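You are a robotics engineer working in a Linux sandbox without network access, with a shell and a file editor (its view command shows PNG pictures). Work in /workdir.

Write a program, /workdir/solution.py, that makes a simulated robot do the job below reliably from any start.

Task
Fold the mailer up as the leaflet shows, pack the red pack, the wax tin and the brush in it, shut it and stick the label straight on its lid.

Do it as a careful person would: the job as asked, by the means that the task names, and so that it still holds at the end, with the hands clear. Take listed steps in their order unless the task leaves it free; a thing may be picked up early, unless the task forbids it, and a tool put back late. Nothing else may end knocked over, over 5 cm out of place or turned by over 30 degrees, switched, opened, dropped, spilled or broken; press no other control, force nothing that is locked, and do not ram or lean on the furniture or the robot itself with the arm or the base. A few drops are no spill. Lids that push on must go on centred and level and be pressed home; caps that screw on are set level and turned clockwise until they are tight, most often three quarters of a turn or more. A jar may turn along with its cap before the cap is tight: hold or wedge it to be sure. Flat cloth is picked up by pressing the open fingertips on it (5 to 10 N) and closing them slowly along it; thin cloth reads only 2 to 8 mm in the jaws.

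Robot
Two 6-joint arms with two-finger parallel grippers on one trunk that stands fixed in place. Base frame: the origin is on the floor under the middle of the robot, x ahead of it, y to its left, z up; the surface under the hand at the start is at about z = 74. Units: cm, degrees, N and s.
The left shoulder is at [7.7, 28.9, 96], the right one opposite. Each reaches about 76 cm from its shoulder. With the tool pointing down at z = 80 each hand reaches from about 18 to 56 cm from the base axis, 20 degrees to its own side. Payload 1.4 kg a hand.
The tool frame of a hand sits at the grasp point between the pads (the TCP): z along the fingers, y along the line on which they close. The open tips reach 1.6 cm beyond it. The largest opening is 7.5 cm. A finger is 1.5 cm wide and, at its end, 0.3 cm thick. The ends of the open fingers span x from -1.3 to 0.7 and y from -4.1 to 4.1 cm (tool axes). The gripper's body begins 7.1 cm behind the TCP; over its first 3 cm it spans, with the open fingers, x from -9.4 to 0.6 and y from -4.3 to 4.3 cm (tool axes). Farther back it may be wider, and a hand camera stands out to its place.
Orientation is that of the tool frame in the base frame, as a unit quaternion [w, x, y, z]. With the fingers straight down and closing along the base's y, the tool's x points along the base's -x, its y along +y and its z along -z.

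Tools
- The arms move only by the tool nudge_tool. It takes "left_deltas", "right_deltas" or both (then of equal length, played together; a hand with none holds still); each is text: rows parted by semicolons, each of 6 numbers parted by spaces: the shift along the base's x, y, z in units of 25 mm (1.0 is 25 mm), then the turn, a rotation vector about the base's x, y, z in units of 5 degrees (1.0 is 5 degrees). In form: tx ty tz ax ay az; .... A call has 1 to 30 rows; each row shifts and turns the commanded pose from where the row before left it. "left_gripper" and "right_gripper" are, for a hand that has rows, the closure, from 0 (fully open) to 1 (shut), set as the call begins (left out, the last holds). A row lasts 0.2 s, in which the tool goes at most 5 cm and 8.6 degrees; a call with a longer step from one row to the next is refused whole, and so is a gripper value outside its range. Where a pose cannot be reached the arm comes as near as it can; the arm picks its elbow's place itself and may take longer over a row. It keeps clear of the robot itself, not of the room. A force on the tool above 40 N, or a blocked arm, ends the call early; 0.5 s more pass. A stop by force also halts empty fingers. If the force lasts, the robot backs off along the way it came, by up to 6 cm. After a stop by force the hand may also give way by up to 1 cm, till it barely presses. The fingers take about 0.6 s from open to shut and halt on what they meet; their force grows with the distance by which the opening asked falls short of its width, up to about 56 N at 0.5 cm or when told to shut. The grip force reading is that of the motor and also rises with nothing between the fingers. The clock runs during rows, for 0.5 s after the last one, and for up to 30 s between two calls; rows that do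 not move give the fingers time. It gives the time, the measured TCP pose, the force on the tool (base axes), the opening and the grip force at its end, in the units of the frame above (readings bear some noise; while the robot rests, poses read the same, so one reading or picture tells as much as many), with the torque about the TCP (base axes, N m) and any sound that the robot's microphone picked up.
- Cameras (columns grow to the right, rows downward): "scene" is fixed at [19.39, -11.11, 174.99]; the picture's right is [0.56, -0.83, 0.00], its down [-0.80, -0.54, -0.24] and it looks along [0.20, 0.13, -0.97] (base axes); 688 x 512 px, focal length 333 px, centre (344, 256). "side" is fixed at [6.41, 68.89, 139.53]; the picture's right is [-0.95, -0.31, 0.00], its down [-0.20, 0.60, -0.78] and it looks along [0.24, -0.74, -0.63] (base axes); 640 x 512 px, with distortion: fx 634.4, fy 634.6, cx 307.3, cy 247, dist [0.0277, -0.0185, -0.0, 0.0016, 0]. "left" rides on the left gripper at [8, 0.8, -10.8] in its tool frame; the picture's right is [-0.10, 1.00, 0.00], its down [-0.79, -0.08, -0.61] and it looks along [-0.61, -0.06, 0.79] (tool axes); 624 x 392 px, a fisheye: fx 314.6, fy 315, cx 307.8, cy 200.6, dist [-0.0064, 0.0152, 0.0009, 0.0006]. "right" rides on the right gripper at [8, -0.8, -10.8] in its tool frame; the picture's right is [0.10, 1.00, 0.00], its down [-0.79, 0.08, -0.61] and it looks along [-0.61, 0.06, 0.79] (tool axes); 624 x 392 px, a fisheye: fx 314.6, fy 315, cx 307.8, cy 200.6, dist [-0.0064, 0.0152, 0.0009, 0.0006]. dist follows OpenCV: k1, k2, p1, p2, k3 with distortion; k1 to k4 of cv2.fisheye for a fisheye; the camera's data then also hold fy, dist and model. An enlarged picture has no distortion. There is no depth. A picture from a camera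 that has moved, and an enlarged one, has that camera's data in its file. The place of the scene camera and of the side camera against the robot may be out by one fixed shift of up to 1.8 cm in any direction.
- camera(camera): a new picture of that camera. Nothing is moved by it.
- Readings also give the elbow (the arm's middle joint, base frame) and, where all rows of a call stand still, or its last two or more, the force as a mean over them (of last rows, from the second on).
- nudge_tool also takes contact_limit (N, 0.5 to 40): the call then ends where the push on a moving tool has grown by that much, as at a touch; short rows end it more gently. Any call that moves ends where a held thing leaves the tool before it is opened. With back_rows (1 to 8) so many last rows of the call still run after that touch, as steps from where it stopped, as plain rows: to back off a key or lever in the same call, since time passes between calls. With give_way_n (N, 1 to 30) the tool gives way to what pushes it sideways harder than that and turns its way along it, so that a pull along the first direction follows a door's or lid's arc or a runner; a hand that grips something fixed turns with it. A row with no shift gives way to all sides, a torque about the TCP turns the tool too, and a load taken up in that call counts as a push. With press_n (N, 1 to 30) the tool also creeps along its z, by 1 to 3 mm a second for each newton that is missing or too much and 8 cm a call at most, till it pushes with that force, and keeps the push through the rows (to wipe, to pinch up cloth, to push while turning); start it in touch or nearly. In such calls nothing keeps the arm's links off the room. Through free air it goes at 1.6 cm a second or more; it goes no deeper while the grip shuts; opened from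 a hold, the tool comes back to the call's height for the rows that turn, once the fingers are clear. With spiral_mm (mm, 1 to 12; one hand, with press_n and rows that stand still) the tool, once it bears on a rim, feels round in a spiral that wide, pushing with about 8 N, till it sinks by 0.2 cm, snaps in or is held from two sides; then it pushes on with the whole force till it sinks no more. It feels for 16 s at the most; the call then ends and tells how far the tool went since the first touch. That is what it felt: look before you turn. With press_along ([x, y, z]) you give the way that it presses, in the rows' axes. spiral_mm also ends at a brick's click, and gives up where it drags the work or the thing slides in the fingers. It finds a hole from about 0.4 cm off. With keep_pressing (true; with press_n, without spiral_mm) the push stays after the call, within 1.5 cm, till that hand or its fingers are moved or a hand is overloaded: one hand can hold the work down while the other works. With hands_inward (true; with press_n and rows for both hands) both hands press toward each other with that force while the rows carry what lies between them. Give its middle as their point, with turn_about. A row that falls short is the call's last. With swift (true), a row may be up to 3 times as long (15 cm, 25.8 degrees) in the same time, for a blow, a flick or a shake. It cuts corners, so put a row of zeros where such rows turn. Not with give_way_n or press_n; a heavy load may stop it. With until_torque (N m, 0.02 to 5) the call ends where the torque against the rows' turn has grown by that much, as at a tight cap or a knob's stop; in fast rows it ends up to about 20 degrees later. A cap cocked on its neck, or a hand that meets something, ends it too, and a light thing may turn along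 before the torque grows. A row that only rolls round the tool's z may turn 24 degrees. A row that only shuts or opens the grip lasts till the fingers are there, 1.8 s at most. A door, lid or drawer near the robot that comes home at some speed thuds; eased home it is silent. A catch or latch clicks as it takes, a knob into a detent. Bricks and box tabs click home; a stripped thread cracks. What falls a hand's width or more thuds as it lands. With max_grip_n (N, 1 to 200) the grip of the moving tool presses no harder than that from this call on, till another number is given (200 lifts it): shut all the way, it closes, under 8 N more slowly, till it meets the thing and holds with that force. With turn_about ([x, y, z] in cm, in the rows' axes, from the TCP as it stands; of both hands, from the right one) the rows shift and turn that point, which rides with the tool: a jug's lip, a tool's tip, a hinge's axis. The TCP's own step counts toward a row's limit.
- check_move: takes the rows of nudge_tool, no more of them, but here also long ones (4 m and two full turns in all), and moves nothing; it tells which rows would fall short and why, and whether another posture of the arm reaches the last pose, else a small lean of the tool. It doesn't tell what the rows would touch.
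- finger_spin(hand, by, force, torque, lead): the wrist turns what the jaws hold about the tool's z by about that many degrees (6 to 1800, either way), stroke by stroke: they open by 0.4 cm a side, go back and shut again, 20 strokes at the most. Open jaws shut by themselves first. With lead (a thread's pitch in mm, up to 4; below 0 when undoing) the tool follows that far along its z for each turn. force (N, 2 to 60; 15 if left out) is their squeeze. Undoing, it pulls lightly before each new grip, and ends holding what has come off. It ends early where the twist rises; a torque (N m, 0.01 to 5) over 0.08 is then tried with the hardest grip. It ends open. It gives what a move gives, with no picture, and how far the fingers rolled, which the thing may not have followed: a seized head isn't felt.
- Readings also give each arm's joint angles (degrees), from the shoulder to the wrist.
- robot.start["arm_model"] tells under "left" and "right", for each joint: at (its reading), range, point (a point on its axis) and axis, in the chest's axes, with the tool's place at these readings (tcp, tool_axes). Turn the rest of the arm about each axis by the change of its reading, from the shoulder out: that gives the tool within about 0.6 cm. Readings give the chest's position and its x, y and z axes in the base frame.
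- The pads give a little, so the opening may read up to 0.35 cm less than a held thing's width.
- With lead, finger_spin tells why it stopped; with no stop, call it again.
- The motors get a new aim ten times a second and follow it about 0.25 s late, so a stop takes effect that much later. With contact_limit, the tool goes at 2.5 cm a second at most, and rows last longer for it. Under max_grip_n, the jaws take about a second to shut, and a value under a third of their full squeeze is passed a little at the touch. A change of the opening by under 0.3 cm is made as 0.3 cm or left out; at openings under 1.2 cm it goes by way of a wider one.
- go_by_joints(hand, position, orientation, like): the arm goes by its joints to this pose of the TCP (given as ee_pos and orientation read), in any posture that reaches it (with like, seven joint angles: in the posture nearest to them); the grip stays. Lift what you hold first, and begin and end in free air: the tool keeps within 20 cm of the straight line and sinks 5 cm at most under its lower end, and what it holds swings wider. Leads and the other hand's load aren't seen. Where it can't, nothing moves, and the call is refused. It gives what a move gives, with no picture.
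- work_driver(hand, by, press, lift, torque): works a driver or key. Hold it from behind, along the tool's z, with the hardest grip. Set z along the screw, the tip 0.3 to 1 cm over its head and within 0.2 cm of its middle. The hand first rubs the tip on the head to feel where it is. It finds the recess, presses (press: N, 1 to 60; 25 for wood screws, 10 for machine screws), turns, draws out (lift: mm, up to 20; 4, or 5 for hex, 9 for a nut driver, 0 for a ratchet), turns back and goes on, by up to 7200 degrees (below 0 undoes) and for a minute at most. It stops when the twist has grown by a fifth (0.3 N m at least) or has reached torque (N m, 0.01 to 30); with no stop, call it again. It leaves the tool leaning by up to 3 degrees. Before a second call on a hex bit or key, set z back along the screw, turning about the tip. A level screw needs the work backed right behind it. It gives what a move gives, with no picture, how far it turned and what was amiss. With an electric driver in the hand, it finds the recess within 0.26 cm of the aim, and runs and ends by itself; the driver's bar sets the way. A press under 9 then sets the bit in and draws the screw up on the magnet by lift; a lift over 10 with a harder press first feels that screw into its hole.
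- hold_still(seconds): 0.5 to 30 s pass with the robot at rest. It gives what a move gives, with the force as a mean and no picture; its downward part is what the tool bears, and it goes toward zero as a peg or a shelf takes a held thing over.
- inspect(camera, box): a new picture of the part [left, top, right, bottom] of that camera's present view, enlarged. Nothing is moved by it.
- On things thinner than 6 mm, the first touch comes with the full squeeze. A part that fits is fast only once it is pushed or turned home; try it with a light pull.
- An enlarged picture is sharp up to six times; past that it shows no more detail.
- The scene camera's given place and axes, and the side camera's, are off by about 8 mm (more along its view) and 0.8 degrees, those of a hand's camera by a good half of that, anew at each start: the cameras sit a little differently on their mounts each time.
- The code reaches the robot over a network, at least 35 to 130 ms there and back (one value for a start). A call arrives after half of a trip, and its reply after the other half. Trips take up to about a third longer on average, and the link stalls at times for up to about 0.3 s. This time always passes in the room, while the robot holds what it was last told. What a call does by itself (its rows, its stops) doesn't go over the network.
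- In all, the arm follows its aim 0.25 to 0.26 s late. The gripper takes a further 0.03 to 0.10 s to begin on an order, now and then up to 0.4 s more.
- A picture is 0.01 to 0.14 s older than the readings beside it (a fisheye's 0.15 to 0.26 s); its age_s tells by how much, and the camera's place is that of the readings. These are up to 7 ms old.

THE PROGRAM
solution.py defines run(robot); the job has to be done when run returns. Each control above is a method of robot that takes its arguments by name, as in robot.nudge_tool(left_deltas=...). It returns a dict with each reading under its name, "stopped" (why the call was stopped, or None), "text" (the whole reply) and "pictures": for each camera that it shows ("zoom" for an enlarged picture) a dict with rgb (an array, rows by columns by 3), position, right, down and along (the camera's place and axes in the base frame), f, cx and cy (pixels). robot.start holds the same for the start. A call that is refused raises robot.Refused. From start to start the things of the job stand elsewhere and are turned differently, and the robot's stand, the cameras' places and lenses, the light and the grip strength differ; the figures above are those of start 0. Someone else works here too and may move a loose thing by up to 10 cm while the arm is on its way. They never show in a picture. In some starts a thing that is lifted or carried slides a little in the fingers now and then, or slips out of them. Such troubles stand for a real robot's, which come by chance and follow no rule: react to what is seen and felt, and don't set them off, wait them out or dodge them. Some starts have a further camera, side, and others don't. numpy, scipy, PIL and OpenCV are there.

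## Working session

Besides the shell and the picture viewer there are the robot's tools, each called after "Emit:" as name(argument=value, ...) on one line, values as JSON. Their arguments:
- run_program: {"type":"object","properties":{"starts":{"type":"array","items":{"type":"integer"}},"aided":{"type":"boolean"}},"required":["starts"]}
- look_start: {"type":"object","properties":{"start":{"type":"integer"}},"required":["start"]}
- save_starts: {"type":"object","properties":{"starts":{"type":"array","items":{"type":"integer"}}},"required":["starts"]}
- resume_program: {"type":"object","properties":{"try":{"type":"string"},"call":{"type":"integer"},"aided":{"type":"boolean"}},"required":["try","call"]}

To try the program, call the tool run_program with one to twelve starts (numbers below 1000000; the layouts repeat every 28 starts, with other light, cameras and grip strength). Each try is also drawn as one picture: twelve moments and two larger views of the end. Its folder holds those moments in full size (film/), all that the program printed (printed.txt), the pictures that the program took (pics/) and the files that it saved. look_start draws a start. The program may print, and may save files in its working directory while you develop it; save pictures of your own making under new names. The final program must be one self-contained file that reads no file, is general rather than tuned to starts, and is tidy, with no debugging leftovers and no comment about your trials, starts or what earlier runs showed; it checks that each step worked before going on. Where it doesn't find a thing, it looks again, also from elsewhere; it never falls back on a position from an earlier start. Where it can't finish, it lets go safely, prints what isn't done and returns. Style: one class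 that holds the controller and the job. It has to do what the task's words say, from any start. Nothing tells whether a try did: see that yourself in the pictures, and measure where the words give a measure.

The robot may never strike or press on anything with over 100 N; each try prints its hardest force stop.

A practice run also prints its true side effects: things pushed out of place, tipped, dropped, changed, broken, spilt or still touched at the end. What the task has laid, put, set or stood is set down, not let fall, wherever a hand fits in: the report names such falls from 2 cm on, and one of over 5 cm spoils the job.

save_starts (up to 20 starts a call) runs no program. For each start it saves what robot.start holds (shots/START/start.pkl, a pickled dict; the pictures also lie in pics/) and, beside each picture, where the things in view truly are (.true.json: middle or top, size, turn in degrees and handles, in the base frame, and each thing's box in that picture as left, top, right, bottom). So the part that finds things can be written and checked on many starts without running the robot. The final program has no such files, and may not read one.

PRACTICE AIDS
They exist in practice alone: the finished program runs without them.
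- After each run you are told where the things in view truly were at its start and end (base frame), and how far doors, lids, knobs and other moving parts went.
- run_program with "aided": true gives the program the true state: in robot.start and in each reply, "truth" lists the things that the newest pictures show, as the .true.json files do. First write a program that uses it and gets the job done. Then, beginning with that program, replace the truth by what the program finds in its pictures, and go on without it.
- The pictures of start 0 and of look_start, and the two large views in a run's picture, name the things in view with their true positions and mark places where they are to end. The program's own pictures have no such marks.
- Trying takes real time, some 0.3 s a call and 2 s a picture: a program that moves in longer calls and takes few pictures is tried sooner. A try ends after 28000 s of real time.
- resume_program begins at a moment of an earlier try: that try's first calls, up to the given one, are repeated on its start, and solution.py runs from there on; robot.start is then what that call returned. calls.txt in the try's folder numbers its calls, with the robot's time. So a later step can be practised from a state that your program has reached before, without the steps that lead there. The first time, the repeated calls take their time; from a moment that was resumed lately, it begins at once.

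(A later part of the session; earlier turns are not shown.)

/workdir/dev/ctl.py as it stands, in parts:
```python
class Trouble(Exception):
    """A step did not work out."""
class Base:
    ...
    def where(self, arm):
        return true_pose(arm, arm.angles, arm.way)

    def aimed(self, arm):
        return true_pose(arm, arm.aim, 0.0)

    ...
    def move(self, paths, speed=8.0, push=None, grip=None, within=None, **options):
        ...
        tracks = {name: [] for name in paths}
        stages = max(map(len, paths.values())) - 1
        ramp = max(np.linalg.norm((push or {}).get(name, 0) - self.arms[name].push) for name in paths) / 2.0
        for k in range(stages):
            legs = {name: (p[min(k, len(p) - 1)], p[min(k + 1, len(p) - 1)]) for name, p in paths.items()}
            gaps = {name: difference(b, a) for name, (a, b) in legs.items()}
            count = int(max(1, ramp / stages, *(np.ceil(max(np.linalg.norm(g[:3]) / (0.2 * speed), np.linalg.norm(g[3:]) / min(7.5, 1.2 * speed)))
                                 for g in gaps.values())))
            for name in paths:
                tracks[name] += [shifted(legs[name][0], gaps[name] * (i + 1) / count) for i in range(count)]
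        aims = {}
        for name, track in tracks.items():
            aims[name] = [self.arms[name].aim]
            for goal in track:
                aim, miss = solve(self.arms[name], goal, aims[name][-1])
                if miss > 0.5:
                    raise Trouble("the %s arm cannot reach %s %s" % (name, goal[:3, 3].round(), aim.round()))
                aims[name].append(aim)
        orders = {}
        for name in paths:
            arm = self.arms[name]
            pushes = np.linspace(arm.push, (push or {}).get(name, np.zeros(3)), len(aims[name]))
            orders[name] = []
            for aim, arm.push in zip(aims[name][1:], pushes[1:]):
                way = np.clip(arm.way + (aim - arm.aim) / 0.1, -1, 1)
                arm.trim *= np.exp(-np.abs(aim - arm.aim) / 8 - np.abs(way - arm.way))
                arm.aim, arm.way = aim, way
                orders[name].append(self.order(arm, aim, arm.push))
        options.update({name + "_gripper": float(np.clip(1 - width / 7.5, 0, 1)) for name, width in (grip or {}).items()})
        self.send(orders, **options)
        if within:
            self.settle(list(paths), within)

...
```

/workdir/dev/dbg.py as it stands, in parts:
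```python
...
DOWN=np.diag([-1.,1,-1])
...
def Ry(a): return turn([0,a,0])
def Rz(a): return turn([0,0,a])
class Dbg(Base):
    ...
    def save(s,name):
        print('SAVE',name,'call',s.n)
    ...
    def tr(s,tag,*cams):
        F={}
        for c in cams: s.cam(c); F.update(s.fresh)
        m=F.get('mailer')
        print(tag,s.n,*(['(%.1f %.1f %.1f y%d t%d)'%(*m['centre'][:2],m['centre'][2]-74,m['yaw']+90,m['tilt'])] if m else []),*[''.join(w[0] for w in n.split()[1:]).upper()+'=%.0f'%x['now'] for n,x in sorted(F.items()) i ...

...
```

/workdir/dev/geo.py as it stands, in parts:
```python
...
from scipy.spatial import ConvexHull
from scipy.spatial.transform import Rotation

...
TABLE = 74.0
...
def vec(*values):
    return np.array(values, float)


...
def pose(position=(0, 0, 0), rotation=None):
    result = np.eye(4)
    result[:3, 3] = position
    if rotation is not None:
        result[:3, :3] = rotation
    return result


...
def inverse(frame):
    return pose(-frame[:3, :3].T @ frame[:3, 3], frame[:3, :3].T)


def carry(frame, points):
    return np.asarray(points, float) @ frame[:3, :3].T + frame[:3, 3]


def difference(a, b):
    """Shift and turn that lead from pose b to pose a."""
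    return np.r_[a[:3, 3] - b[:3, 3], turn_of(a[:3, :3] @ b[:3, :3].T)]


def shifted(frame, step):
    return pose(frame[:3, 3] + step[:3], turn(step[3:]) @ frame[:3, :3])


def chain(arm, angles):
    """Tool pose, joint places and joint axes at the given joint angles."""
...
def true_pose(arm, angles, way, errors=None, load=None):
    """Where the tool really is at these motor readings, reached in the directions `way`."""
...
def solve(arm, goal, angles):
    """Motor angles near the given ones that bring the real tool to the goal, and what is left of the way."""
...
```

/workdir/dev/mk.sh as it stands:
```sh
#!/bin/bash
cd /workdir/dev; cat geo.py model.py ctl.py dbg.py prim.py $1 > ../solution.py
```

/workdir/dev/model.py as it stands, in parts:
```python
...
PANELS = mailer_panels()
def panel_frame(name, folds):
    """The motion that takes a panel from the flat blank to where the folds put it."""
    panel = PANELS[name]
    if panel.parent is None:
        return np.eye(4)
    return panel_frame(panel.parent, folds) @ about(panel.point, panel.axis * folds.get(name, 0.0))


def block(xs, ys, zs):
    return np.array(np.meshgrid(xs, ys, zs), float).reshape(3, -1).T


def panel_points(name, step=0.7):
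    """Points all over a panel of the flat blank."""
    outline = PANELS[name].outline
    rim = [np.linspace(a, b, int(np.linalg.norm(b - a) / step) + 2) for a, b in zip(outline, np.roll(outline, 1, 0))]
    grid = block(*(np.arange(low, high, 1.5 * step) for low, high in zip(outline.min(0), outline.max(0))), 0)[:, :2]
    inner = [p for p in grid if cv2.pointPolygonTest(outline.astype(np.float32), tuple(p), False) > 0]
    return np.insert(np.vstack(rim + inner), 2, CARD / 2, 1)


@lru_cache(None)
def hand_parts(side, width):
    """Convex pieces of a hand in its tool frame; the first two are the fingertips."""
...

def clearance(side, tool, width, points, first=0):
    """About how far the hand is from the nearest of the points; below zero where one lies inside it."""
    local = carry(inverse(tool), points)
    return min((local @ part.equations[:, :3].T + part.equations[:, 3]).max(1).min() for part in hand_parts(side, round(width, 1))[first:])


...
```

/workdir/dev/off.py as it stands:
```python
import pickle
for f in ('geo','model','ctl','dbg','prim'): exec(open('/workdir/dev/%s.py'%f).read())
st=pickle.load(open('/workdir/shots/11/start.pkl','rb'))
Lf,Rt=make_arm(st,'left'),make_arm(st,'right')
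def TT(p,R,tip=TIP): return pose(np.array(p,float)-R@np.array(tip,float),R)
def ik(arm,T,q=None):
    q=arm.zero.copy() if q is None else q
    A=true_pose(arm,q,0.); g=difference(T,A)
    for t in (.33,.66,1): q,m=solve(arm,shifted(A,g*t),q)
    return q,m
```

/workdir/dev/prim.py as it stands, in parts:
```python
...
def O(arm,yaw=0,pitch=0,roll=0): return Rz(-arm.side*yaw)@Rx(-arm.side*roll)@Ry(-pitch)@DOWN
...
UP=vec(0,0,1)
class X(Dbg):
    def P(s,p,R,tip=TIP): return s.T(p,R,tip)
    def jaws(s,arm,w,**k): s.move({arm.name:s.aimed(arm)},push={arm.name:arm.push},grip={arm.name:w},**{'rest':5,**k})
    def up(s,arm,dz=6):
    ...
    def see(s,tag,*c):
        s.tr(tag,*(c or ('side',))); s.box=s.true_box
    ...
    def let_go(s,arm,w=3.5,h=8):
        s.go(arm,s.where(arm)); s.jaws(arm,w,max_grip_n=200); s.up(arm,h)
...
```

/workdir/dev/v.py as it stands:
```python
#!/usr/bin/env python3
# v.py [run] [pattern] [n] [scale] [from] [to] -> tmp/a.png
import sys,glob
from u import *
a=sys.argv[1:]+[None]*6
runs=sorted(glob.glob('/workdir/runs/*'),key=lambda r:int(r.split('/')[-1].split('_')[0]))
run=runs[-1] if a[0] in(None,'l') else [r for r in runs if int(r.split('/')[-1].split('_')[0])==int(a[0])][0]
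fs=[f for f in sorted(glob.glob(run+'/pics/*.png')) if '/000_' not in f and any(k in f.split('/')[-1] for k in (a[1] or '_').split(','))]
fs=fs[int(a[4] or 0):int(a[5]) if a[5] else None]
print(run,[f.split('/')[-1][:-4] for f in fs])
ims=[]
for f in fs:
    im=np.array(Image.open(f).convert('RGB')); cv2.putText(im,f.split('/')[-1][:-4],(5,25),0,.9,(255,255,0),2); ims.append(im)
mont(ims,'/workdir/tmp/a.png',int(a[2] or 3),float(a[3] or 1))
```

View /workdir/tmp/a.png

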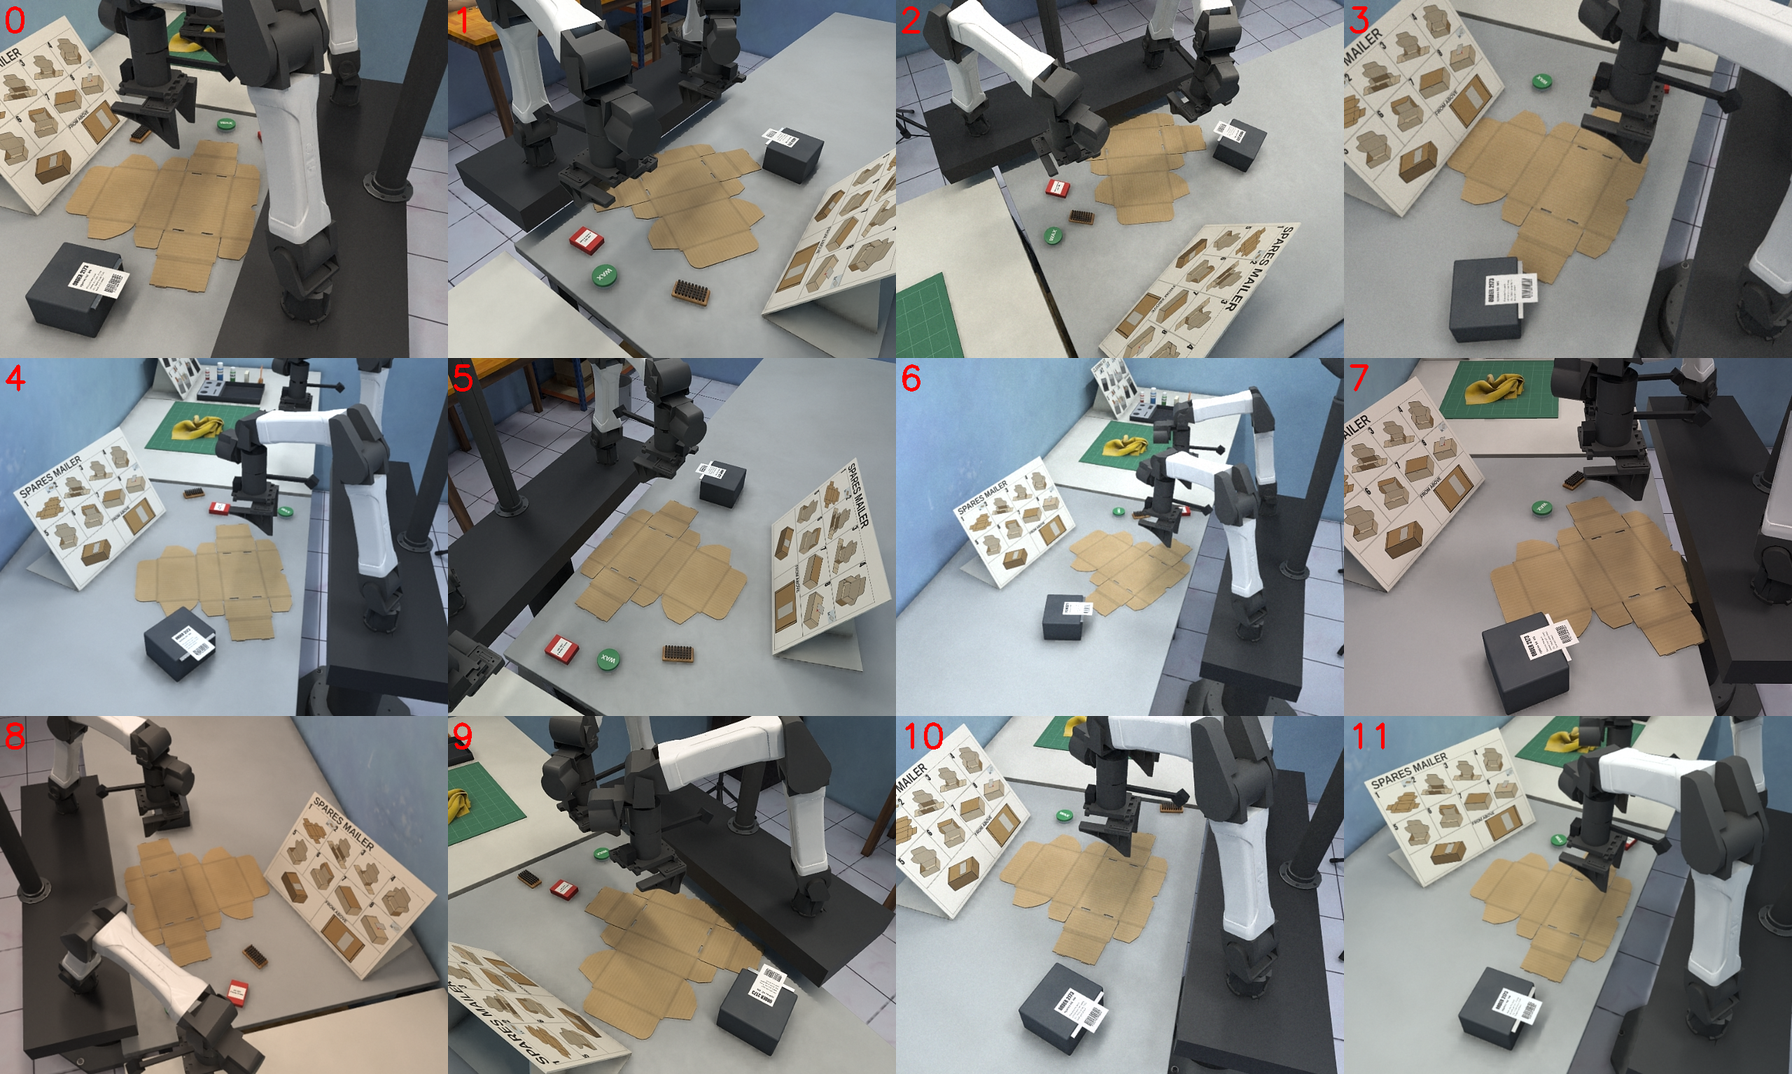

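```bash
cd /workdir/dev; cat > /tmp/r.py <<'E'
import sys; sys.path.insert(0,'/workdir/dev')
from off import *
import json
# reach of right hand over item places: which headings are reachable per pitch
def ok(arm,p,R):
    q,m=ik(arm,TT(p,R)); return m<.1 and q[2]<142
for x,y in [(20,-25),(25,-35),(35,-38),(45,-30),(55,-17),(60,-25),(67,-10),(60,-3)]:
    print((x,y))
    for pitch in (0,20,35,50):
        print('  ',pitch,''.join('#' if ok(Rt,(x,y,74.6),Rz(h)@Ry(-pitch)@DOWN) and ok(Rt,(x,y,82),Rz(h)@Ry(-pitch)@DOWN) else '.' for h in range(-150,151,10)))
print(Rt.limits.T)
for p in (20,35,50,65):
  for yaw in (90,75):
    print(p,yaw,[ (ik(a,TT((42,a.side*4,z),O(a,yaw,p)))) for a in (Rt,) for z in (94,99)])
E
python3 /tmp/r.py
```

```text
(20, -25)
   0 ...............................
   20 ...............................
   35 ...............................
   50 ...............................
(25, -35)
   0 ...............................
   20 ...............................
   35 ...............................
   50 ...............................
(35, -38)
   0 ..########################.....
   20 ...######################......
   35 ....#####..........#####.......
   50 .....###............###........
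(45, -30)
   0 ...#########################...
   20 ....#######################....
   35 .....#####################.....
   50 ......#######.....#######......
(55, -17)
   0 .....#####..............#####..
   20 .......####################....
   35 ........##################.....
   50 ........##################.....
(60, -25)
   0 ...............................
   20 .........##############........
   35 ........################.......
   50 ........################.......
(67, -10)
   0 ...............................
   20 ...............................
   35 .................#.............
   50 ............##########.........
(60, -3)
   0 ...............................
   20 ...............................
   35 .............##########........
   50 ............############.......
[[-145.5  -85.5    4.5  -85.5    4.5 -115.5]
 [ 170.5  115.5  172.5   85.5  175.5  115.5]]
20 90 [(array([ 33.24,  33.35,  66.16,  69.37,  72.86, -55.02]), np.float64(0.0007536148749410346)), (array([ 33.2 ,  36.31,  49.81,  82.77,  72.85, -55.07]), np.float64(0.0019286433806237398))]
20 75 [(array([ 33.78,  30.78,  70.44,  63.57,  76.49, -39.35]), np.float64(0.008371454091344946)), (array([ 33.73,  32.98,  55.51,  76.31,  76.48, -39.4 ]), np.float64(0.011157735474920775))]
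35 90 [(array([ 27.71,  25.29,  81.76,  55.05,  58.95, -57.2 ]), np.float64(0.0018456690636455661)), (array([ 27.67,  25.87,  69.53,  66.73,  58.94, -57.25]), np.float64(0.002088856148579824))]
35 75 [(array([ 29.25,  19.83,  90.31,  43.84,  65.26, -39.86]), np.float64(0.01779518235608328)), (array([ 29.2 ,  19.72,  79.08,  55.2 ,  65.24, -39.9 ]), np.float64(0.017737587810091368))]
50 90 [(array([ 22.22,  20.43,  94.88,  40.54,  44.31, -57.39]), np.float64(0.002520199638199417)), (array([ 22.19,  19.31,  84.95,  51.61,  44.29, -57.44]), np.float64(0.002812122998535762))]
50 75 [(array([ 24.51,  12.55, 107.14,  23.15,  53.32, -37.7 ]), np.float64(0.00034118349850341374)), (array([ 24.47,  10.67,  97.86,  34.34,  53.3 , -37.74]), np.float64(0.0003632110219338743))]
65 90 [(array([ 17.38,  18.42, 107.01,  21.93,  29.64, -53.23]), np.float64(0.0032575127455019568)), (array([ 17.35,  15.46,  99.06,  32.89,  29.62, -53.28]), np.float64(0.0031115024288398425))]
65 75 [(array([ 20.08,   9.48, 122.36,  -2.85,  41.76, -30.74]), np.float64(0.0012256063225221491)), (array([ 20.04,   5.31, 114.84,   8.87,  41.73, -30.78]), np.float64(0.0010658636926181202))]
```

```bash
cd /workdir/dev; cat > e1.py <<'E'
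def go(robot):
    b=s=X(robot,('068',457)); L,R=b.left,b.right; b.see('','side','scene')
    b.go(L,[b.P((-4,18,14),O(L,30,30)),b.P((-4,24,20),O(L,60,35))])
    b.go(R,b.P((-2,-20,16),O(R,0,30)))
    for name,v,w in (('red pack',5,4.5),('wax tin',-.6,5),('brush',-5.6,3.4)):
        t=b.things.pop(name); h=(t['yaw']+180)%180-90 if name!='wax tin' else 14
        c=vec(*t['centre'][:2],74); Rr=Rz(h)@Ry(-32)@DOWN
        G=lambda z:pose(c+UP*z-Rr@vec(-.25,0,1.3),Rr)
        b.go(R,[G(12),G(4)],grip=7.5,within=.2); b.go(R,G(.95),speed=5,within=.2); b.jaws(R,0,max_grip_n=10,rest=8); print(name,R.width)
        Q=lambda z:b.P((.5,v,z),O(R,0,32),(-.25,0,1.3))
        b.go(R,[G(3),G(10),b.P((-2,-18,10),O(R,0,32)),b.P((-2,v,10),O(R,0,32)),Q(8.5)],within=.2); b.go(R,Q(2),speed=6,within=.2); b.go(R,Q(1.15),speed=3)
        b.jaws(R,R.width+1,max_grip_n=200); b.tr('set','right'); b.go(R,[Q(8),b.P((-2,v,10),O(R,0,32)),b.P((-2,-18,10),O(R,0,32))]); b.see('','side','scene'); print(b.things.pop(name,None))
        b.save(name)
E
./mk.sh e1.py
```

```text
(no output)
```

Emit:
resume_program(try="068_start11", call=457, aided=true)

```text
start 11: the program ran to its end; ended at 805 s after 63 calls; force stops 0; side effects: none; picture: runs/069_start11/film.png
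truly, at the start (base frame, cm): mailer middle [40.7, 4.3, 74.1], turned -89.0 degrees; red pack middle [36.5, -25.7, 74.8], turned -16.0 degrees; mailer inside top [41.1, 4.3, 74.3], turned -89.0 degrees; wax tin middle [55.3, -17.1, 74.8], turned 142.0 degrees; brush middle [45.2, -26.0, 74.9], turned 73.0 degrees; label middle [39.4, 39.2, 81.5], turned -87.0 degrees; mailer right inner wall middle [40.9, -15.6, 74.1], turned to 0.0 degrees (shut 90.0, open 0.0); mailer left front ear middle [31.9, 16.2, 74.1], turned to -0.0 degrees (shut 90.0, open 0.0); mailer front wall middle [31.9, 4.2, 74.1], turned to 0.0 degrees (shut 90.0, open 0.0); mailer right wall top middle [40.8, -12.2, 74.1], turned to 0.0 degrees (shut 90.0, open 0.0); mailer right outer wall middle [40.8, -8.7, 74.1], turned to -0.0 degrees (shut 90.0, open 0.0); mailer right front ear middle [32.1, -7.8, 74.1], turned to -0.0 degrees (shut 90.0, open 0.0); mailer left outer wall middle [40.5, 17.3, 74.1], turned to -0.0 degrees (shut 90.0, open 0.0); mailer left wall top middle [40.5, 20.8, 74.1], turned to 0.0 degrees (shut 90.0, open 0.0); mailer left inner wall middle [40.5, 24.2, 74.1], turned to 0.0 degrees (shut 90.0, open 0.0); mailer right back ear middle [49.5, -7.6, 74.1], turned to 0.0 degrees (shut 90.0, open 0.0)
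truly, at the end (base frame, cm): mailer middle [43.9, -2.0, 74.1], turned -29.0 degrees; red pack middle [41.0, 0.6, 75.1], turned -27.0 degrees; mailer inside top [44.1, -1.7, 74.3], turned -29.0 degrees; wax tin middle [39.4, -4.6, 76.8], turned 153.0 degrees; brush middle [48.2, -4.1, 75.2], turned 148.0 degrees; label middle [39.4, 39.2, 81.5], turned -87.0 degrees; mailer right wall top middle [52.3, -6.6, 80.5], turned to 82.0 degrees (shut 90.0, open 0.0); mailer right front ear middle [50.8, -9.3, 77.2], turned to 89.5 degrees (shut 90.0, open 0.0); mailer right outer wall middle [52.6, -6.7, 77.3], turned to 89.6 degrees (shut 90.0, open 0.0); mailer right lid wing middle [56.4, -2.2, 86.0], turned to -1.3 degrees (shut 90.0, open 0.0); mailer right inner wall middle [51.9, -6.4, 77.4], turned to 97.3 degrees (shut 90.0, open 0.0); mailer right back ear middle [53.8, -3.8, 77.2], turned to 89.5 degrees (shut 90.0, open 0.0); mailer left lid wing middle [37.0, 8.3, 86.0], turned to 0.3 degrees (shut 90.0, open 0.0); mailer front wall middle [41.2, -7.0, 77.3], turned to 89.9 degrees (shut 90.0, open 0.0); mailer lid middle [46.7, 3.1, 85.9], turned to -0.6 degrees (shut 90.0, open 0.0); mailer back wall middle [46.6, 3.0, 77.3], turned to 89.6 degrees (shut 90.0, open 0.0)
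truly, parts that move: mailer right inner wall turns from 90 (shut) to 0 (open) degrees: 0 at the start, 0 to 103.7 on the way, 97.3 at the end; mailer left front ear turns from 90 (shut) to 0 (open) degrees: -0 at the start, -0 to 91.6 on the way, 89.5 at the end; mailer front wall turns from 90 (shut) to 0 (open) degrees: 0 at the start, 0 to 90.1 on the way, 89.9 at the end; mailer right wall top turns from 90 (shut) to 0 (open) degrees: 0 at the start, 0 to 82 on the way, 82 at the end; mailer right outer wall turns from 90 (shut) to 0 (open) degrees: -0 at the start, -0 to 90.4 on the way, 89.6 at the end; mailer right front ear turns from 90 (shut) to 0 (open) degrees: -0 at the start, -0 to 90 on the way, 89.5 at the end; mailer left outer wall turns from 90 (shut) to 0 (open) degrees: -0 at the start, -0 to 90.4 on the way, 89.6 at the end; mailer left wall top turns from 90 (shut) to 0 (open) degrees: 0 at the start, 0 to 83.3 on the way, 83.3 at the end
 459 (37.4 -4.2 0.1 y-3 t0) LFE=90 LIW=98 LOW=90 LWT=81 RFE=90 RIW=98 ROW=90 RWT=82
red pack 4.41
TIGHT 466
set 477 (37.1 -3.4 0.1 y-5 t0) BW=89 FW=89
TIGHT 477
 480 (37.1 -3.4 0.1 y-5 t0) RBE=90
{'name': 'red pack', 'centre': [38.0, 0.8, 75.1], 'size': [4.5, 6.2, 1.7], 'yaw': -93.0, 'tilt': 0, 'foot_top_z': [74.3, 76.0]}
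SAVE red pack call 480
wax tin 4.91
TIGHT 487
set 498 (43.8 -0.9 0.2 y58 t0) LIW=96 LWT=83
TIGHT 498
 501 (43.2 -1.4 0.1 y59 t0)
{'name': 'wax tin', 'centre': [39.1, -4.2, 76.8], 'size': [5.0, 5.0, 1.7], 'yaw': 152.0, 'tilt': 90, 'foot_top_z': [73.9, 79.7]}
SAVE wax tin call 501
brush 3.3
set 517 (43.9 -2.0 0.1 y61 t0)
 520 (43.9 -2.0 0.1 y61 t0)
{'name': 'brush', 'centre': [48.2, -4.1, 75.2], 'size': [3.4, 7.0, 1.8], 'yaw': 148.0, 'tilt': 0, 'foot_top_z': [74.3, 76.1]}
SAVE brush call 520
```

```bash
cd /workdir/dev; cat > e1.py <<'E'
def go(robot):
    b=s=X(robot,('069',480)); L,R=b.left,b.right; b.see('','side','scene'); b.things.pop('red pack',0)
    for name,v,w in (('wax tin',-.6,5),('brush',-5.6,3.4)):
        t=b.things.pop(name); h=(t['yaw']+180)%180-90 if name!='wax tin' else 14
        c=vec(*t['centre'][:2],74); Rr=Rz(h)@Ry(-32)@DOWN
        G=lambda z:pose(c+UP*z-Rr@vec(-.25,0,1.3),Rr)
        b.go(R,[b.P((-2,-23,12),O(R,0,32)),G(22),G(4)],grip=7.5,within=.2); b.go(R,G(.95),speed=5,within=.2); b.jaws(R,0,max_grip_n=10,rest=8); print(name,R.width)
        Q=lambda z:b.P((.3,v,z),O(R,0,32),(-.25,0,1.3))
        b.go(R,[G(3),G(22),b.P((-2,v,22),O(R,0,32)),b.P((-1,v,10),O(R,0,32)),Q(8.5)],within=.2); b.go(R,Q(2),speed=6,within=.2); b.go(R,Q(1.15),speed=3)
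        b.jaws(R,R.width+1,max_grip_n=200); b.tr('set','right'); b.go(R,[Q(8),b.P((-2,v,10),O(R,0,32)),b.P((-2,v,22),O(R,0,32)),b.P((-2,-23,22),O(R,0,32))]); b.see('','side','scene'); print(b.things.pop(name,None))
        b.save(name)
    def hold_top(arm):
        P=lambda z:b.P((5.65,arm.side*4.5,z),O(arm,90,35))
        b.go(arm,[b.P((-2,arm.side*20,27),O(arm,70,35)),P(26)],grip=4,max_grip_n=200,within=.25); b.go(arm,P(19.8)); b.jaws(arm,0,max_grip_n=30)
    def wing(arm):
        sd=arm.side; R=O(arm,90,55); w=4.6; tip=(-.5,np.sign(R[0,1])*w/2*-1,1.55); P=lambda u,v,z=12.3:s.P((u,sd*v,z),R,tip)
        s.go(arm,[P(8.5,20,24),P(8.5,18),P(8.5,11.5)],grip=w,max_grip_n=200,within=.3)
        s.go(arm,[P(5,11.5),P(3,10.7),P(2.5,8.7),P(2.9,7),P(3.3,6.1)],speed=5); s.tr('swept',arm.name,'side')
        s.jaws(arm,0,max_grip_n=20); s.tr('pinched %.2f'%arm.width,arm.name,'side')
        s.jaws(arm,w,max_grip_n=200); s.go(arm,[P(2.9,8.5),P(2.9,11.2),P(2.9,19),P(2.9,19,24)],speed=8); s.tr('rest',arm.name,'side')
    hold_top(L); b.save('held'); wing(R); b.let_go(L,h=6); b.go(L,b.P((2,20,27),O(L,80,45))); b.see('','side','scene'); b.save('wing')
    hold_top(R); wing(L); b.save('wings')
E
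./mk.sh e1.py
```

```text
(no output)
```

Emit:
resume_program(try="069_start11", call=480, aided=true)

```text
start 11: the program ran to its end; ended at 772 s after 22 calls; force stops 0; side effects: so mailer is still touched; picture: runs/070_start11/film.png
truly, at the start (base frame, cm): mailer middle [40.7, 4.3, 74.1], turned -89.0 degrees; red pack middle [36.5, -25.7, 74.8], turned -16.0 degrees; mailer inside top [41.1, 4.3, 74.3], turned -89.0 degrees; wax tin middle [55.3, -17.1, 74.8], turned 142.0 degrees; brush middle [45.2, -26.0, 74.9], turned 73.0 degrees; label middle [39.4, 39.2, 81.5], turned -87.0 degrees; mailer right inner wall middle [40.9, -15.6, 74.1], turned to 0.0 degrees (shut 90.0, open 0.0); mailer left front ear middle [31.9, 16.2, 74.1], turned to -0.0 degrees (shut 90.0, open 0.0); mailer front wall middle [31.9, 4.2, 74.1], turned to 0.0 degrees (shut 90.0, open 0.0); mailer right wall top middle [40.8, -12.2, 74.1], turned to 0.0 degrees (shut 90.0, open 0.0); mailer right outer wall middle [40.8, -8.7, 74.1], turned to -0.0 degrees (shut 90.0, open 0.0); mailer right front ear middle [32.1, -7.8, 74.1], turned to -0.0 degrees (shut 90.0, open 0.0); mailer left outer wall middle [40.5, 17.3, 74.1], turned to -0.0 degrees (shut 90.0, open 0.0); mailer left wall top middle [40.5, 20.8, 74.1], turned to 0.0 degrees (shut 90.0, open 0.0); mailer left inner wall middle [40.5, 24.2, 74.1], turned to 0.0 degrees (shut 90.0, open 0.0); mailer right back ear middle [49.5, -7.6, 74.1], turned to 0.0 degrees (shut 90.0, open 0.0)
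truly, at the end (base frame, cm): mailer middle [15.9, 1.1, 75.3], turned -90.0 degrees; mailer inside top [16.0, 1.1, 74.8], turned -90.0 degrees; wax tin middle [37.4, -4.1, 74.8], turned 123.0 degrees; brush middle [45.2, -26.0, 74.9], turned 73.0 degrees; label middle [39.4, 39.2, 81.5], turned -87.0 degrees; mailer right front ear middle [19.1, -8.4, 78.2], turned to 89.5 degrees (shut 90.0, open 0.0); mailer left lid wing middle [25.6, 12.2, 73.3], turned to -0.2 degrees (shut 90.0, open 0.0); mailer right wall top middle [22.1, -8.4, 74.9], turned to 91.5 degrees (shut 90.0, open 0.0); mailer right lid wing middle [25.6, -9.9, 73.3], turned to -0.4 degrees (shut 90.0, open 0.0); mailer right outer wall middle [19.0, -8.7, 75.1], turned to 89.6 degrees (shut 90.0, open 0.0); mailer tuck flap middle [31.3, 1.2, 79.3], turned to -0.3 degrees (shut 90.0, open 0.0); mailer right inner wall middle [19.0, -8.0, 75.1], turned to 88.3 degrees (shut 90.0, open 0.0); mailer left wall top middle [22.1, 10.7, 74.8], turned to 91.4 degrees (shut 90.0, open 0.0); label feeder middle [43.4, 39.3, 77.7], turned -87.0 degrees; mailer left outer wall middle [19.0, 11.0, 75.0], turned to 89.6 degrees (shut 90.0, open 0.0); mailer front wall middle [19.3, 1.2, 80.7], turned to 89.5 degrees (shut 90.0, open 0.0)
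truly, parts that move: mailer right inner wall turns from 90 (shut) to 0 (open) degrees: 0 at the start, 0 to 97.6 on the way, 88.3 at the end; mailer left front ear turns from 90 (shut) to 0 (open) degrees: -0 at the start, -0 to 89.5 on the way, 89.5 at the end; mailer front wall turns from 90 (shut) to 0 (open) degrees: 0 at the start, 0 to 89.5 on the way, 89.5 at the end; mailer right wall top turns from 90 (shut) to 0 (open) degrees: 0 at the start, 0 to 91.5 on the way, 91.5 at the end; mailer right outer wall turns from 90 (shut) to 0 (open) degrees: -0 at the start, -0 to 89.6 on the way, 89.6 at the end; mailer right front ear turns from 90 (shut) to 0 (open) degrees: -0 at the start, -0 to 89.5 on the way, 89.5 at the end; mailer left outer wall turns from 90 (shut) to 0 (open) degrees: -0 at the start, -0 to 89.6 on the way, 89.6 at the end; mailer left wall top turns from 90 (shut) to 0 (open) degrees: 0 at the start, 0 to 91.5 on the way, 91.4 at the end
 482 (37.1 -3.4 0.1 y-5 t0) BW=89 FW=89 LWT=81 RFE=90 RIW=98 ROW=90 RWT=82
TIGHT 482
wax tin 4.94
set 498 (15.6 1.2 1.4 y0 t98) BW=91 LWT=91 L=50 RIW=88 RWT=92 TF=-2
 501 (15.9 1.1 1.3 y0 t94) LOW=90 TF=-0
{'name': 'wax tin', 'centre': [37.4, -4.1, 74.8], 'size': [5.0, 5.0, 1.7], 'yaw': 123.0, 'tilt': 0, 'foot_top_z': [74.0, 75.7]}
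SAVE wax tin call 501
NEAR 501 right {'plate': np.float64(-0.1)}
TIGHT 501
TROUBLE Trouble("right hand out of reach, approached as far as the arm can row 4 (row 4: the arm would meet the robot's body; short by 0.7 cm and 0.0 degrees)") [('go', 572), ('go', 462), ('move', 333)] b.go(R,[b.P((-2,-23,12),O(R,0,32)),G(22),G(4)],grip=7.5,within=.2); b.go(R,G(.95),speed=5,
```

```bash
cd /workdir/dev; cat > /tmp/r.py <<'E'
import sys,time; sys.path.insert(0,'/workdir/dev')
from off import *
T,pl,ax=chain(Rt,Rt.zero); print(T); print(pl); print(ax); print(carry(inverse(T),pl))
t=time.time()
for i in range(200): chain(Rt,Rt.zero)
print((time.time()-t)/200); t=time.time()
for i in range(200): true_pose(Rt,Rt.zero,0.)
print((time.time()-t)/200); t=time.time()
for i in range(20): solve(Rt,TT((40,0,76),O(Rt,30,30)),Rt.zero)
print((time.time()-t)/20)
E
python3 /tmp/r.py; cat vis0.py a2.py a4.py; python3 v.py 70 side,scene 2 1 0 2
```

```text
[[ -1.    -0.    -0.    35.68]
 [ -0.     1.     0.01 -16.58]
 [  0.     0.01  -1.    95.5 ]
 [  0.     0.     0.     1.  ]]
[[  6.   -30.    91.91]
 [  7.86 -29.28  96.  ]
 [ 16.61 -25.89 120.68]
 [ 40.11 -16.79 119.52]
 [ 43.81 -15.36 112.13]
 [ 40.11 -16.74 108.59]]
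[[ 0.    0.    1.  ]
 [-0.36  0.93  0.  ]
 [-0.36  0.93  0.  ]
 [-0.36  0.93  0.  ]
 [-0.93 -0.36 -0.  ]
 [-0.    0.01 -1.  ]]
[[ 29.72 -13.35   3.49]
 [ 27.87 -12.58  -0.6 ]
 [ 19.17  -8.9  -25.25]
 [ -4.37   0.09 -24.03]
 [ -8.09   1.41 -16.63]
 [ -4.4   -0.   -13.1 ]]
0.00016558170318603516
0.0004555237293243408
0.005860841274261475
from core0 import *
from scipy import ndimage as ndi
HALF=[(-10.9,0),(-11.15,.7),(-11.9,1.15),(-11.9,9.5),(-11.75,9.55),(-11.5,12.3),(-10.2,14.65),(-6.3,14.65),(-5.95,14.2),None,(-5.75,14.5),(-5.75,16.13),(-5.35,16.15),(-5.05,22.8),(-4.1,22.8),None,(-1.8,22.8),(1.8,22.8),None,(4.1,22.8),(5.05,22.8),(5.35,16.15),(5.75,16.13),(5.75,14.5),None,(5.95,14.2),(6.3,14.65),(10.2,14.65),(11.5,12.3),(11.7,10.5),None,(12.5,10.3),(13.4,11.7),(14.7,12.9),(16.6,14),(20.2,14),(21.9,8.7),(22.7,8.7),(22.7,8.15),(26,8.15),(27.1,7.85),(27.95,7.05),(28.3,5.9),(28.3,0)]
def samples(half=HALF,step=.5):
    P=[];N=[];I=[]
    for i,(a,b) in enumerate(zip(half,half[1:])):
        if a is None or b is None: continue
        a,b=np.array(a,float),np.array(b,float); l=np.linalg.norm(b-a)
        if l<.6: continue
        n=max(1,int(l/step)); d=(b-a)/l
        for t in (np.arange(n)+.5)/n:
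            for sg in (1,-1):
                p=a+(b-a)*t; P.append([p[0],p[1]*sg,.3]);N.append([-d[1],d[0]*sg,0]);I.append((i,t))
    return np.array(P),np.array(N),np.array(I)
def maps(rgb):
    f=cv2.GaussianBlur(rgb.astype(np.float32),(0,0),.8)+8
    r,g,b=f[...,0],f[...,1],f[...,2]
    w=np.log(r/b); v=f.max(2)
    return w,v,np.log(r*b/g/g)
def at(m,q): return ndi.map_coordinates(m,[q[...,1],q[...,0]],order=1,mode='constant',cval=0)
def moved(p,x):
    R=rv(x[3:]); d=dict(p); d['position']=p['position']+x[:3]
    for k in('right','down','along'): d[k]=R@p[k]
    return d
def fit(p,P,N,prior=(1.,4.)):
    w,v,g=maps(p['rgb'])
    ok=v>75
    grey=np.median(w[ok&(np.abs(w)<.22)]) if (ok&(np.abs(w)<.22)).any() else 0
    c=np.clip((w-grey)/.42,0,1)
    sm=np.where(ok&(np.abs(g)<.3),2*c-1,0).astype(np.float32)
    x=np.zeros(6)
    big=cv2.GaussianBlur(sm,(0,0),3)
    best=-1e9
    for a in np.arange(-8,8.1,2):
        pp=moved(p,np.r_[0,0,0,p['along']*a])
        for i in np.arange(-8,8.1,1.3):
            for j in np.arange(-8,8.1,1.3):
                xx=np.r_[0,0,0,p['along']*a+p['right']*i+p['down']*j]; pp=moved(p,xx)
                s=(at(big,proj(pp,(P-N*.7)[::5]))-at(big,proj(pp,(P+N*.7)[::5]))).sum()
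                if s>best: best,x=s,xx
    for rad in [16,12,8,6,4,3,3]:
        pp=moved(p,x); q=proj(pp,P); T=np.cross(N,[0,0,1]); t=proj(pp,P+T*.05)-q; t/=np.linalg.norm(t,axis=1)[:,None]
        n=t[:,::-1]*[1,-1]; n*=np.sign(((proj(pp,P+N*.05)-q)*n).sum(1))[:,None]
        ds=np.arange(-rad-4,rad+4.1,.5); pr=at(sm,q[:,None]+n[:,None]*ds[None,:,None])
        sc=np.minimum(pr[:,:-16]+pr[:,3:-13],-pr[:,16:]-pr[:,13:-3])+.5*(pr[:,6:-10]-pr[:,10:-6])
        k=sc.argmax(1); I=np.arange(len(k)); good=sc[I,k]>1.2
        win=pr[I[:,None],k[:,None]+np.arange(17)]; hi=win[:,:3].mean(1); lo=win[:,-3:].mean(1)
        d=ds[k]-.25+.5*((win-lo[:,None])/(hi-lo+1e-6)[:,None]).sum(1)
        J=np.stack([((proj(moved(p,x+e*.01),P)-q)*n).sum(1)/.01 for e in np.eye(6)],1)
        J,dd=J[good],d[good]; dx=np.zeros(6); Pm=np.diag(np.repeat(1/np.array(prior)**2,3))
        for it in range(5):
            r=dd-J@dx; W=1/(1+(r/(rad/4))**2)/4
            Hs=(J.T*W)@J; dx=np.linalg.solve(Hs+Pm,(J.T*W)@dd-Pm@x)
        x=x+dx
    scale=((proj(pp,P+N*.05)-q)*n).sum(1)/.05
    return dict(x=x,good=good,res=dd-J@dx,H=Hs,scale=scale[good],q=(q+n*d[:,None])[good],n=n[good])
from vis0 import *
from u import mont
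P0,N0,I0=samples(); out={}; ims=[]
for s in [3,11,12]:
    st,L=pickle.load(open(f'../runs/007_start{s}/log.pkl','rb'))
    T={t['name']:t for t in st['truth']}
    d=np.array(T['mailer left inner wall']['handles'][0])-T['mailer right inner wall']['handles'][0]
    M=Rz(np.degrees(np.arctan2(-d[0],d[1]))); c=A(*T['mailer']['centre'][:2],74)
    P=P0@M.T+c;N=N0@M.T; out[s]=[]
    for l in L:
        if 'pic' not in l: continue
        f=fit(l['pic'],P,N); f.update(l); f['pic']={k:v for k,v in l['pic'].items() if k!='rgb'}; f['P']=P[f['good']]; f['N']=N[f['good']]; out[s].append(f)
        if s==3 and len(out[s])%5==0: 
            print(s,l['h'][0],f['good'].sum(),'%.2f'%np.median(np.abs(f['res'])),f['x'],np.sqrt(np.diag(np.linalg.inv(f['H']+1e-4*np.eye(6)))))
            im=l['pic']['rgb'].copy()
            for q in proj(l['pic'],P): cv2.circle(im,tuple(q.round().astype(int)),1,(255,0,0))
            for q in proj(moved(l['pic'],f['x']),P): cv2.circle(im,tuple(q.round().astype(int)),1,(0,255,0))
            ims.append(im)
mont(ims[:6],'../tmp/a.png',3); pickle.dump(out,open('fits.pkl','wb'))
from geo import *
import pickle
from scipy.optimize import least_squares
np.set_printoptions(precision=2,suppress=True,linewidth=200)
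F=pickle.load(open('fits.pkl','rb')); out={}
for s in F:
    st=pickle.load(open(f'../shots/{s}/start.pkl','rb'))
    for h in HANDS:
        arm=make_arm(st,h); D=[]
        for f in F[s]:
            if f['h']!=h or f['good'].sum()<60 or np.median(np.abs(f['res']))>.5: continue
            T=read_pose(f['r'],h); q=np.array(f['r'][h+'_joint angles'])[JOINTS]
            tool,places,axes=chain(arm,q); J=np.c_[np.radians(np.cross(axes, tool[:3, 3] - places)), axes].T
            way=np.tanh(4*np.linalg.solve(J,difference(pose(*f['cmd']),T)))
            C=np.linalg.inv(f['H']+1e-4*np.eye(6))*.1+np.diag([.05]*3+[.1]*3)**2
            cam=camera_pose(f['pic'])
            D.append((q,way,inverse(T)@cam,shifted(cam,f['x']),np.linalg.cholesky(np.linalg.inv(C)).T))
        res=lambda e:np.r_[np.ravel([W@difference(true_pose(arm,q,way,e)@shifted(m,e[6:12]),c) for q,way,m,c,W in D]),(e-ERROR_MEAN)/ERROR_SPREAD]
        r=least_squares(res,ERROR_MEAN,loss='soft_l1',f_scale=2); print(s,h,'%.0f'%r.cost,r.x)
        out[tuple(st['left_ee_pos']),h]=r.x
pickle.dump(out,open('calib.pkl','wb'))
/workdir/runs/070_start11 ['556_scene', '557_side']
```

View /workdir/tmp/a.png

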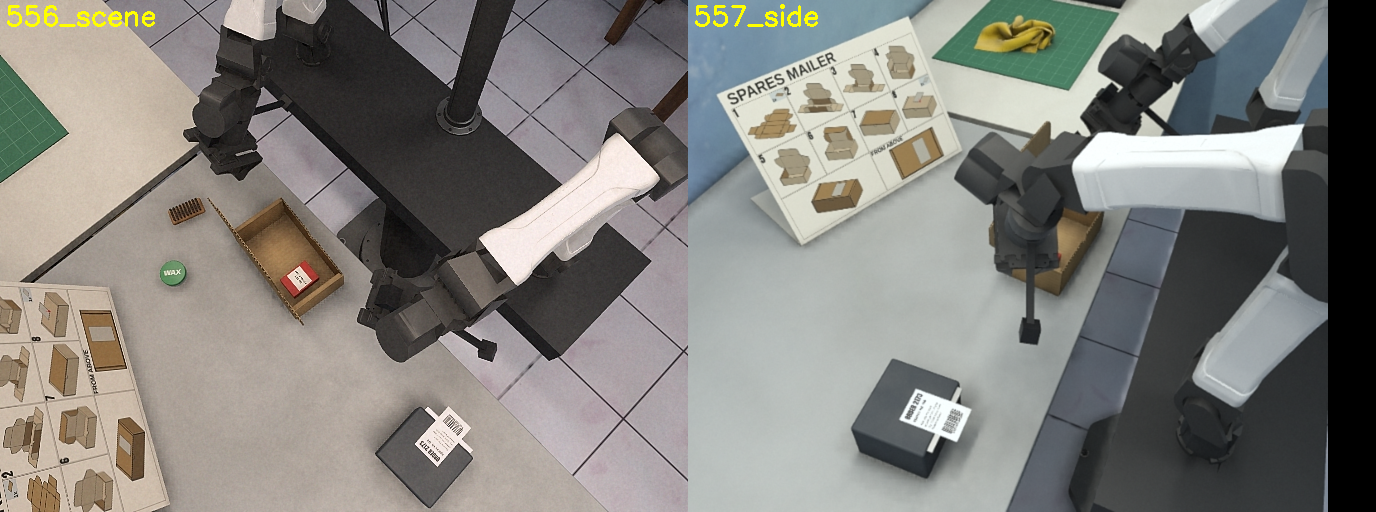

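```bash
cd /workdir/dev; python3 - <<'E'
import re
m=open('model.py').read()
m=m.replace('def panel_points(','@lru_cache(None)\ndef panel_points(')
m=m[:m.index('def clearance(')]+'''def hand_gaps(side, tool, width, points, first=0):
    """About how far each of the points is from the hand; below zero where it lies inside."""
    local = carry(inverse(tool), points)
    return np.min([(part.equations[:, :3] @ local.T + part.equations[:, 3:]).max(0) for part in hand_parts(side, round(width, 1))[first:]], 0)


def clearance(side, tool, width, points, first=0):
    return hand_gaps(side, tool, width, points, first).min()


def hand_corners(side, tool, width, first=0):
    return carry(tool, np.vstack([part.points for part in hand_parts(side, round(width, 1))[first:]]))


def balls(points, radius=0.0):
    return np.c_[points, np.full(len(points), radius)]


def arm_balls(arm, angles):
    """Balls that cover the links from the shoulder to the wrist."""
    tool, places, axes = chain(arm, angles)
    wrist = carry(tool, (-4.4, 0, -16.6))
    return balls(np.vstack([np.linspace(places[1], places[2], 6), np.linspace(places[2], places[3], 8),
                            (places[3] + wrist) / 2, wrist - 5.5 * axes[4]]), 4.3)


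def hand_balls(tool):
    """Balls that cover a hand."""
    return np.vstack([balls(carry(tool, block((-7, -2), (-4, 0, 3), -7.5)), 3.5), balls(carry(tool, block(-2, (-2, 2), -2)), 3.2),
                      balls(carry(tool, block((-4.4, 0, 3, 6, 9), 0, -12)), 2.8)])


def room(arm, angles, width, obstacles, first=0):
    """How far an arm at these angles is from the nearest of the obstacles, given as balls."""
    tool = true_pose(arm, angles, 0.0)
    links = arm_balls(arm, angles)[6:]
    gap = (cdist(links[:, :3], obstacles[:, :3]) - links[:, 3:] - obstacles[:, 3]).min()
    near = obstacles[np.linalg.norm(obstacles[:, :3] - carry(tool, (-1, 0, -9)), axis=1) - obstacles[:, 3] < 18]
    if len(near):
        gap = min(gap, (hand_gaps(arm.side, tool, width, near[:, :3], first) - near[:, 3]).min())
    return min(gap, hand_corners(arm.side, tool, width, first)[:, 2].min() - TABLE, 4.0)


'''
open('model.py','w').write(m)
g=open('geo.py').read().replace('from scipy.spatial.transform','from scipy.sparse.csgraph import dijkstra\nfrom scipy.spatial.distance import cdist\nfrom scipy.spatial.transform')
open('geo.py','w').write(g)
c=open('ctl.py').read()
a=c.index('        orders = {}\n        for name in paths:')
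c=c[:a]+'''        self.play(aims, push, grip, within, **options)

    def play(self, aims, push=None, grip=None, within=None, **options):
        """Lead the arms through lists of joint angles."""
'''+c[a:].replace('for name in paths:','for name in aims:').replace('list(paths)','list(aims)')
c+='''    def postures(self, arm, goal):
        """Joint angles that reach the goal, or None."""
        wrist = carry(goal, (-4.4, 0, -16.6)) - arm.points[0]
        seed = vec(np.degrees(np.arctan2(wrist[1], wrist[0])), 25, 100, 45, 90, 0)
        halfway = shifted(goal, difference(true_pose(arm, seed, 0.0), goal) / 2)
        angles, miss = solve(arm, goal, solve(arm, halfway, seed)[0])
        return angles if miss < 0.1 else None

    def travel(self, arm, goal, width=None, extra=0.0, **options):
        """Bring a hand to a pose along a way that keeps clear of everything known."""
        end = self.postures(arm, goal)
        if end is None:
            raise Trouble("the %s arm cannot reach %s" % (arm.name, goal[:3, 3].round()))
        obstacles = self.obstacles(arm)
        wide = max(arm.width, width or 0)
        nodes = [arm.aim, end]
        ends = [(self.aimed(arm), room(arm, arm.aim, wide, obstacles)), (goal, room(arm, end, wide, obstacles))]

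        def marks(angles):
            return carry(chain(arm, angles)[0], [(0, 0, 0), (10, 0, -12), (-9, 0, -8)])

        def free(a, b):
            count = int(max(np.abs(b - a) @ vec(0.7, 0.5, 0.5, 0.4, 0.3, 0.2) / 2.0, 2))
            for share in np.random.default_rng(0).permutation(np.arange(1, count + 1) / count):
                angles = a + (b - a) * share
                due = min(gap - 0.25 + 0.15 * np.linalg.norm(marks(angles) - marks(node), axis=1).min() for node, (_, gap) in zip(nodes, ends))
                if room(arm, angles, wide, obstacles) < min(2.0 + extra, due):
                    return False
            return True

        known, rng = {}, np.random.default_rng(1)
        for attempt in range(6):
            for node, (frame, _) in zip(nodes[:2], ends):
                steps = [np.r_[UP * rise - back * frame[:3, 2], 0, 0, 0] for rise, back in ((6, 0), (14, 0), (24, 0), (0, 7), (8, 8))]
                if attempt > 1:
                    steps = rng.normal((-2, 6 * arm.side, 12, 0, -10, 0), (7, 10, 8, 15, 15, 25), (8, 6))
                nodes += [solve(arm, shifted(frame, step), node)[0] for step in steps if attempt]
            flat = np.array([marks(node).ravel() for node in nodes])
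            cost = cdist(flat, flat) + 0.1 * cdist(nodes, nodes) + 5
            while True:
                for (i, j), passable in known.items():
                    cost[i, j] = cost[j, i] = cost[i, j] * passable
                before = dijkstra(cost, indices=1, return_predecessors=True)[1]
                if before[0] < 0:
                    break
                route = [0]
                while route[-1] != 1:
                    route.append(before[route[-1]])
                legs = list(zip(route, route[1:]))
                if all(known[leg] if leg in known else known.setdefault(leg, free(nodes[leg[0]], nodes[leg[1]])) for leg in legs):
                    aims = [arm.aim]
                    for i, j in legs:
                        count = int(max(np.linalg.norm(marks(nodes[i]) - marks(nodes[j]), axis=1).max() / 2.6, np.abs(nodes[i] - nodes[j]).max() / 7)) + 1
                        aims += [*np.linspace(nodes[i], nodes[j], count + 1)[1:], nodes[j]]
                    return self.play({arm.name: aims}, grip=None if width is None else {arm.name: width}, **options)
        raise Trouble("no clear way for the %s arm to %s" % (arm.name, goal[:3, 3].round()))

'''
open('ctl.py','w').write(c)
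p=open('prim.py').read()
p=p.replace("    def jaws(s,","""    def obstacles(s,arm):
        o=s.left if arm is s.right else s.right; folds={n[7:]:t['now'] for n,t in s.things.items() if 'now' in t}
        A=[balls(block((15.5,13,10,7,4),np.arange(-42,42,2),(80.2,82.7,85.2)),2),arm_balls(o,o.angles),hand_balls(s.where(o))]
        A+=[balls(carry(s.box@panel_frame(n,folds),panel_points(n)),.15) for n in PANELS]
        A+=[balls(block((-2,0,2),(-2,0,2),0)+s.things[n]['centre'],1.2) for n in ('red pack','wax tin','brush') if n in s.things]
        t=s.things.get('label feeder',dict(centre=(43.4,39.3,77.7),yaw=-87)); A+=[balls(carry(pose(t['centre'],Rz(t['yaw'])),block(*[np.linspace(-5,5,6)]*2,(-2,0,2.7))),1.2)]
        return np.vstack(A)
    def jaws(s,""",1)
open('prim.py','w').write(p)
E
cat > e1.py <<'E'
def go(robot):
    b=s=X(robot,('069',480)); L,R=b.left,b.right; b.see('','side','scene'); b.things.pop('red pack',0)
    for name,v,w in (('wax tin',-.6,5),('brush',-5.6,3.4)):
        t=b.things.pop(name); h=(t['yaw']+180)%180-90 if name!='wax tin' else 14
        c=vec(*t['centre'][:2],74); Rr=Rz(h)@Ry(-32)@DOWN
        G=lambda z:pose(c+UP*z-Rr@vec(-.25,0,1.3),Rr)
        b.travel(R,G(4),7.5,within=.2); b.go(R,G(.95),speed=5,within=.2); b.jaws(R,0,max_grip_n=10,rest=8); print(name,R.width)
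        Q=lambda z:b.P((.3,v,z),O(R,0,32),(-.25,0,1.3))
        b.go(R,G(5)); b.travel(R,Q(9),extra=2,within=.2); b.go(R,Q(2),speed=6,within=.2); b.go(R,Q(1.15),speed=3)
        b.jaws(R,R.width+1,max_grip_n=200); b.tr('set','right'); b.go(R,Q(9)); b.see('','right','scene'); print(b.things.pop(name,None))
        b.save(name)
    def hold_top(arm):
        P=lambda z:b.P((5.65,arm.side*4.5,z),O(arm,90,35))
        b.travel(arm,P(25),4,max_grip_n=200,within=.25); b.go(arm,P(19.8)); b.jaws(arm,0,max_grip_n=30)
    def wing(arm):
        sd=arm.side; R=O(arm,90,55); w=4.6; tip=(-.5,np.sign(R[0,1])*w/2*-1,1.55); P=lambda u,v,z=12.3:s.P((u,sd*v,z),R,tip)
        s.travel(arm,P(8.5,11.5),w,max_grip_n=200,within=.3)
        s.go(arm,[P(5,11.5),P(3,10.7),P(2.5,8.7),P(2.9,7),P(3.3,6.1)],speed=5); s.tr('swept',arm.name,'side','scene')
        s.jaws(arm,0,max_grip_n=20); s.tr('pinched %.2f'%arm.width,arm.name,'side','scene')
        s.jaws(arm,w,max_grip_n=200); s.go(arm,[P(2.9,8.5),P(2.9,12)],speed=8); s.tr('rest',arm.name,'side','scene')
    b.travel(R,b.P((0,-22,18),O(R,70,45))); b.see('','side','scene','right'); b.save('packed')
    hold_top(L); b.save('held'); wing(R); b.let_go(L,h=6); b.travel(L,b.P((2,22,20),O(L,80,45))); b.see('','side','scene'); b.save('wing')
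    hold_top(R); wing(L); b.save('wings')
E
./mk.sh e1.py
```

```text
(no output)
```

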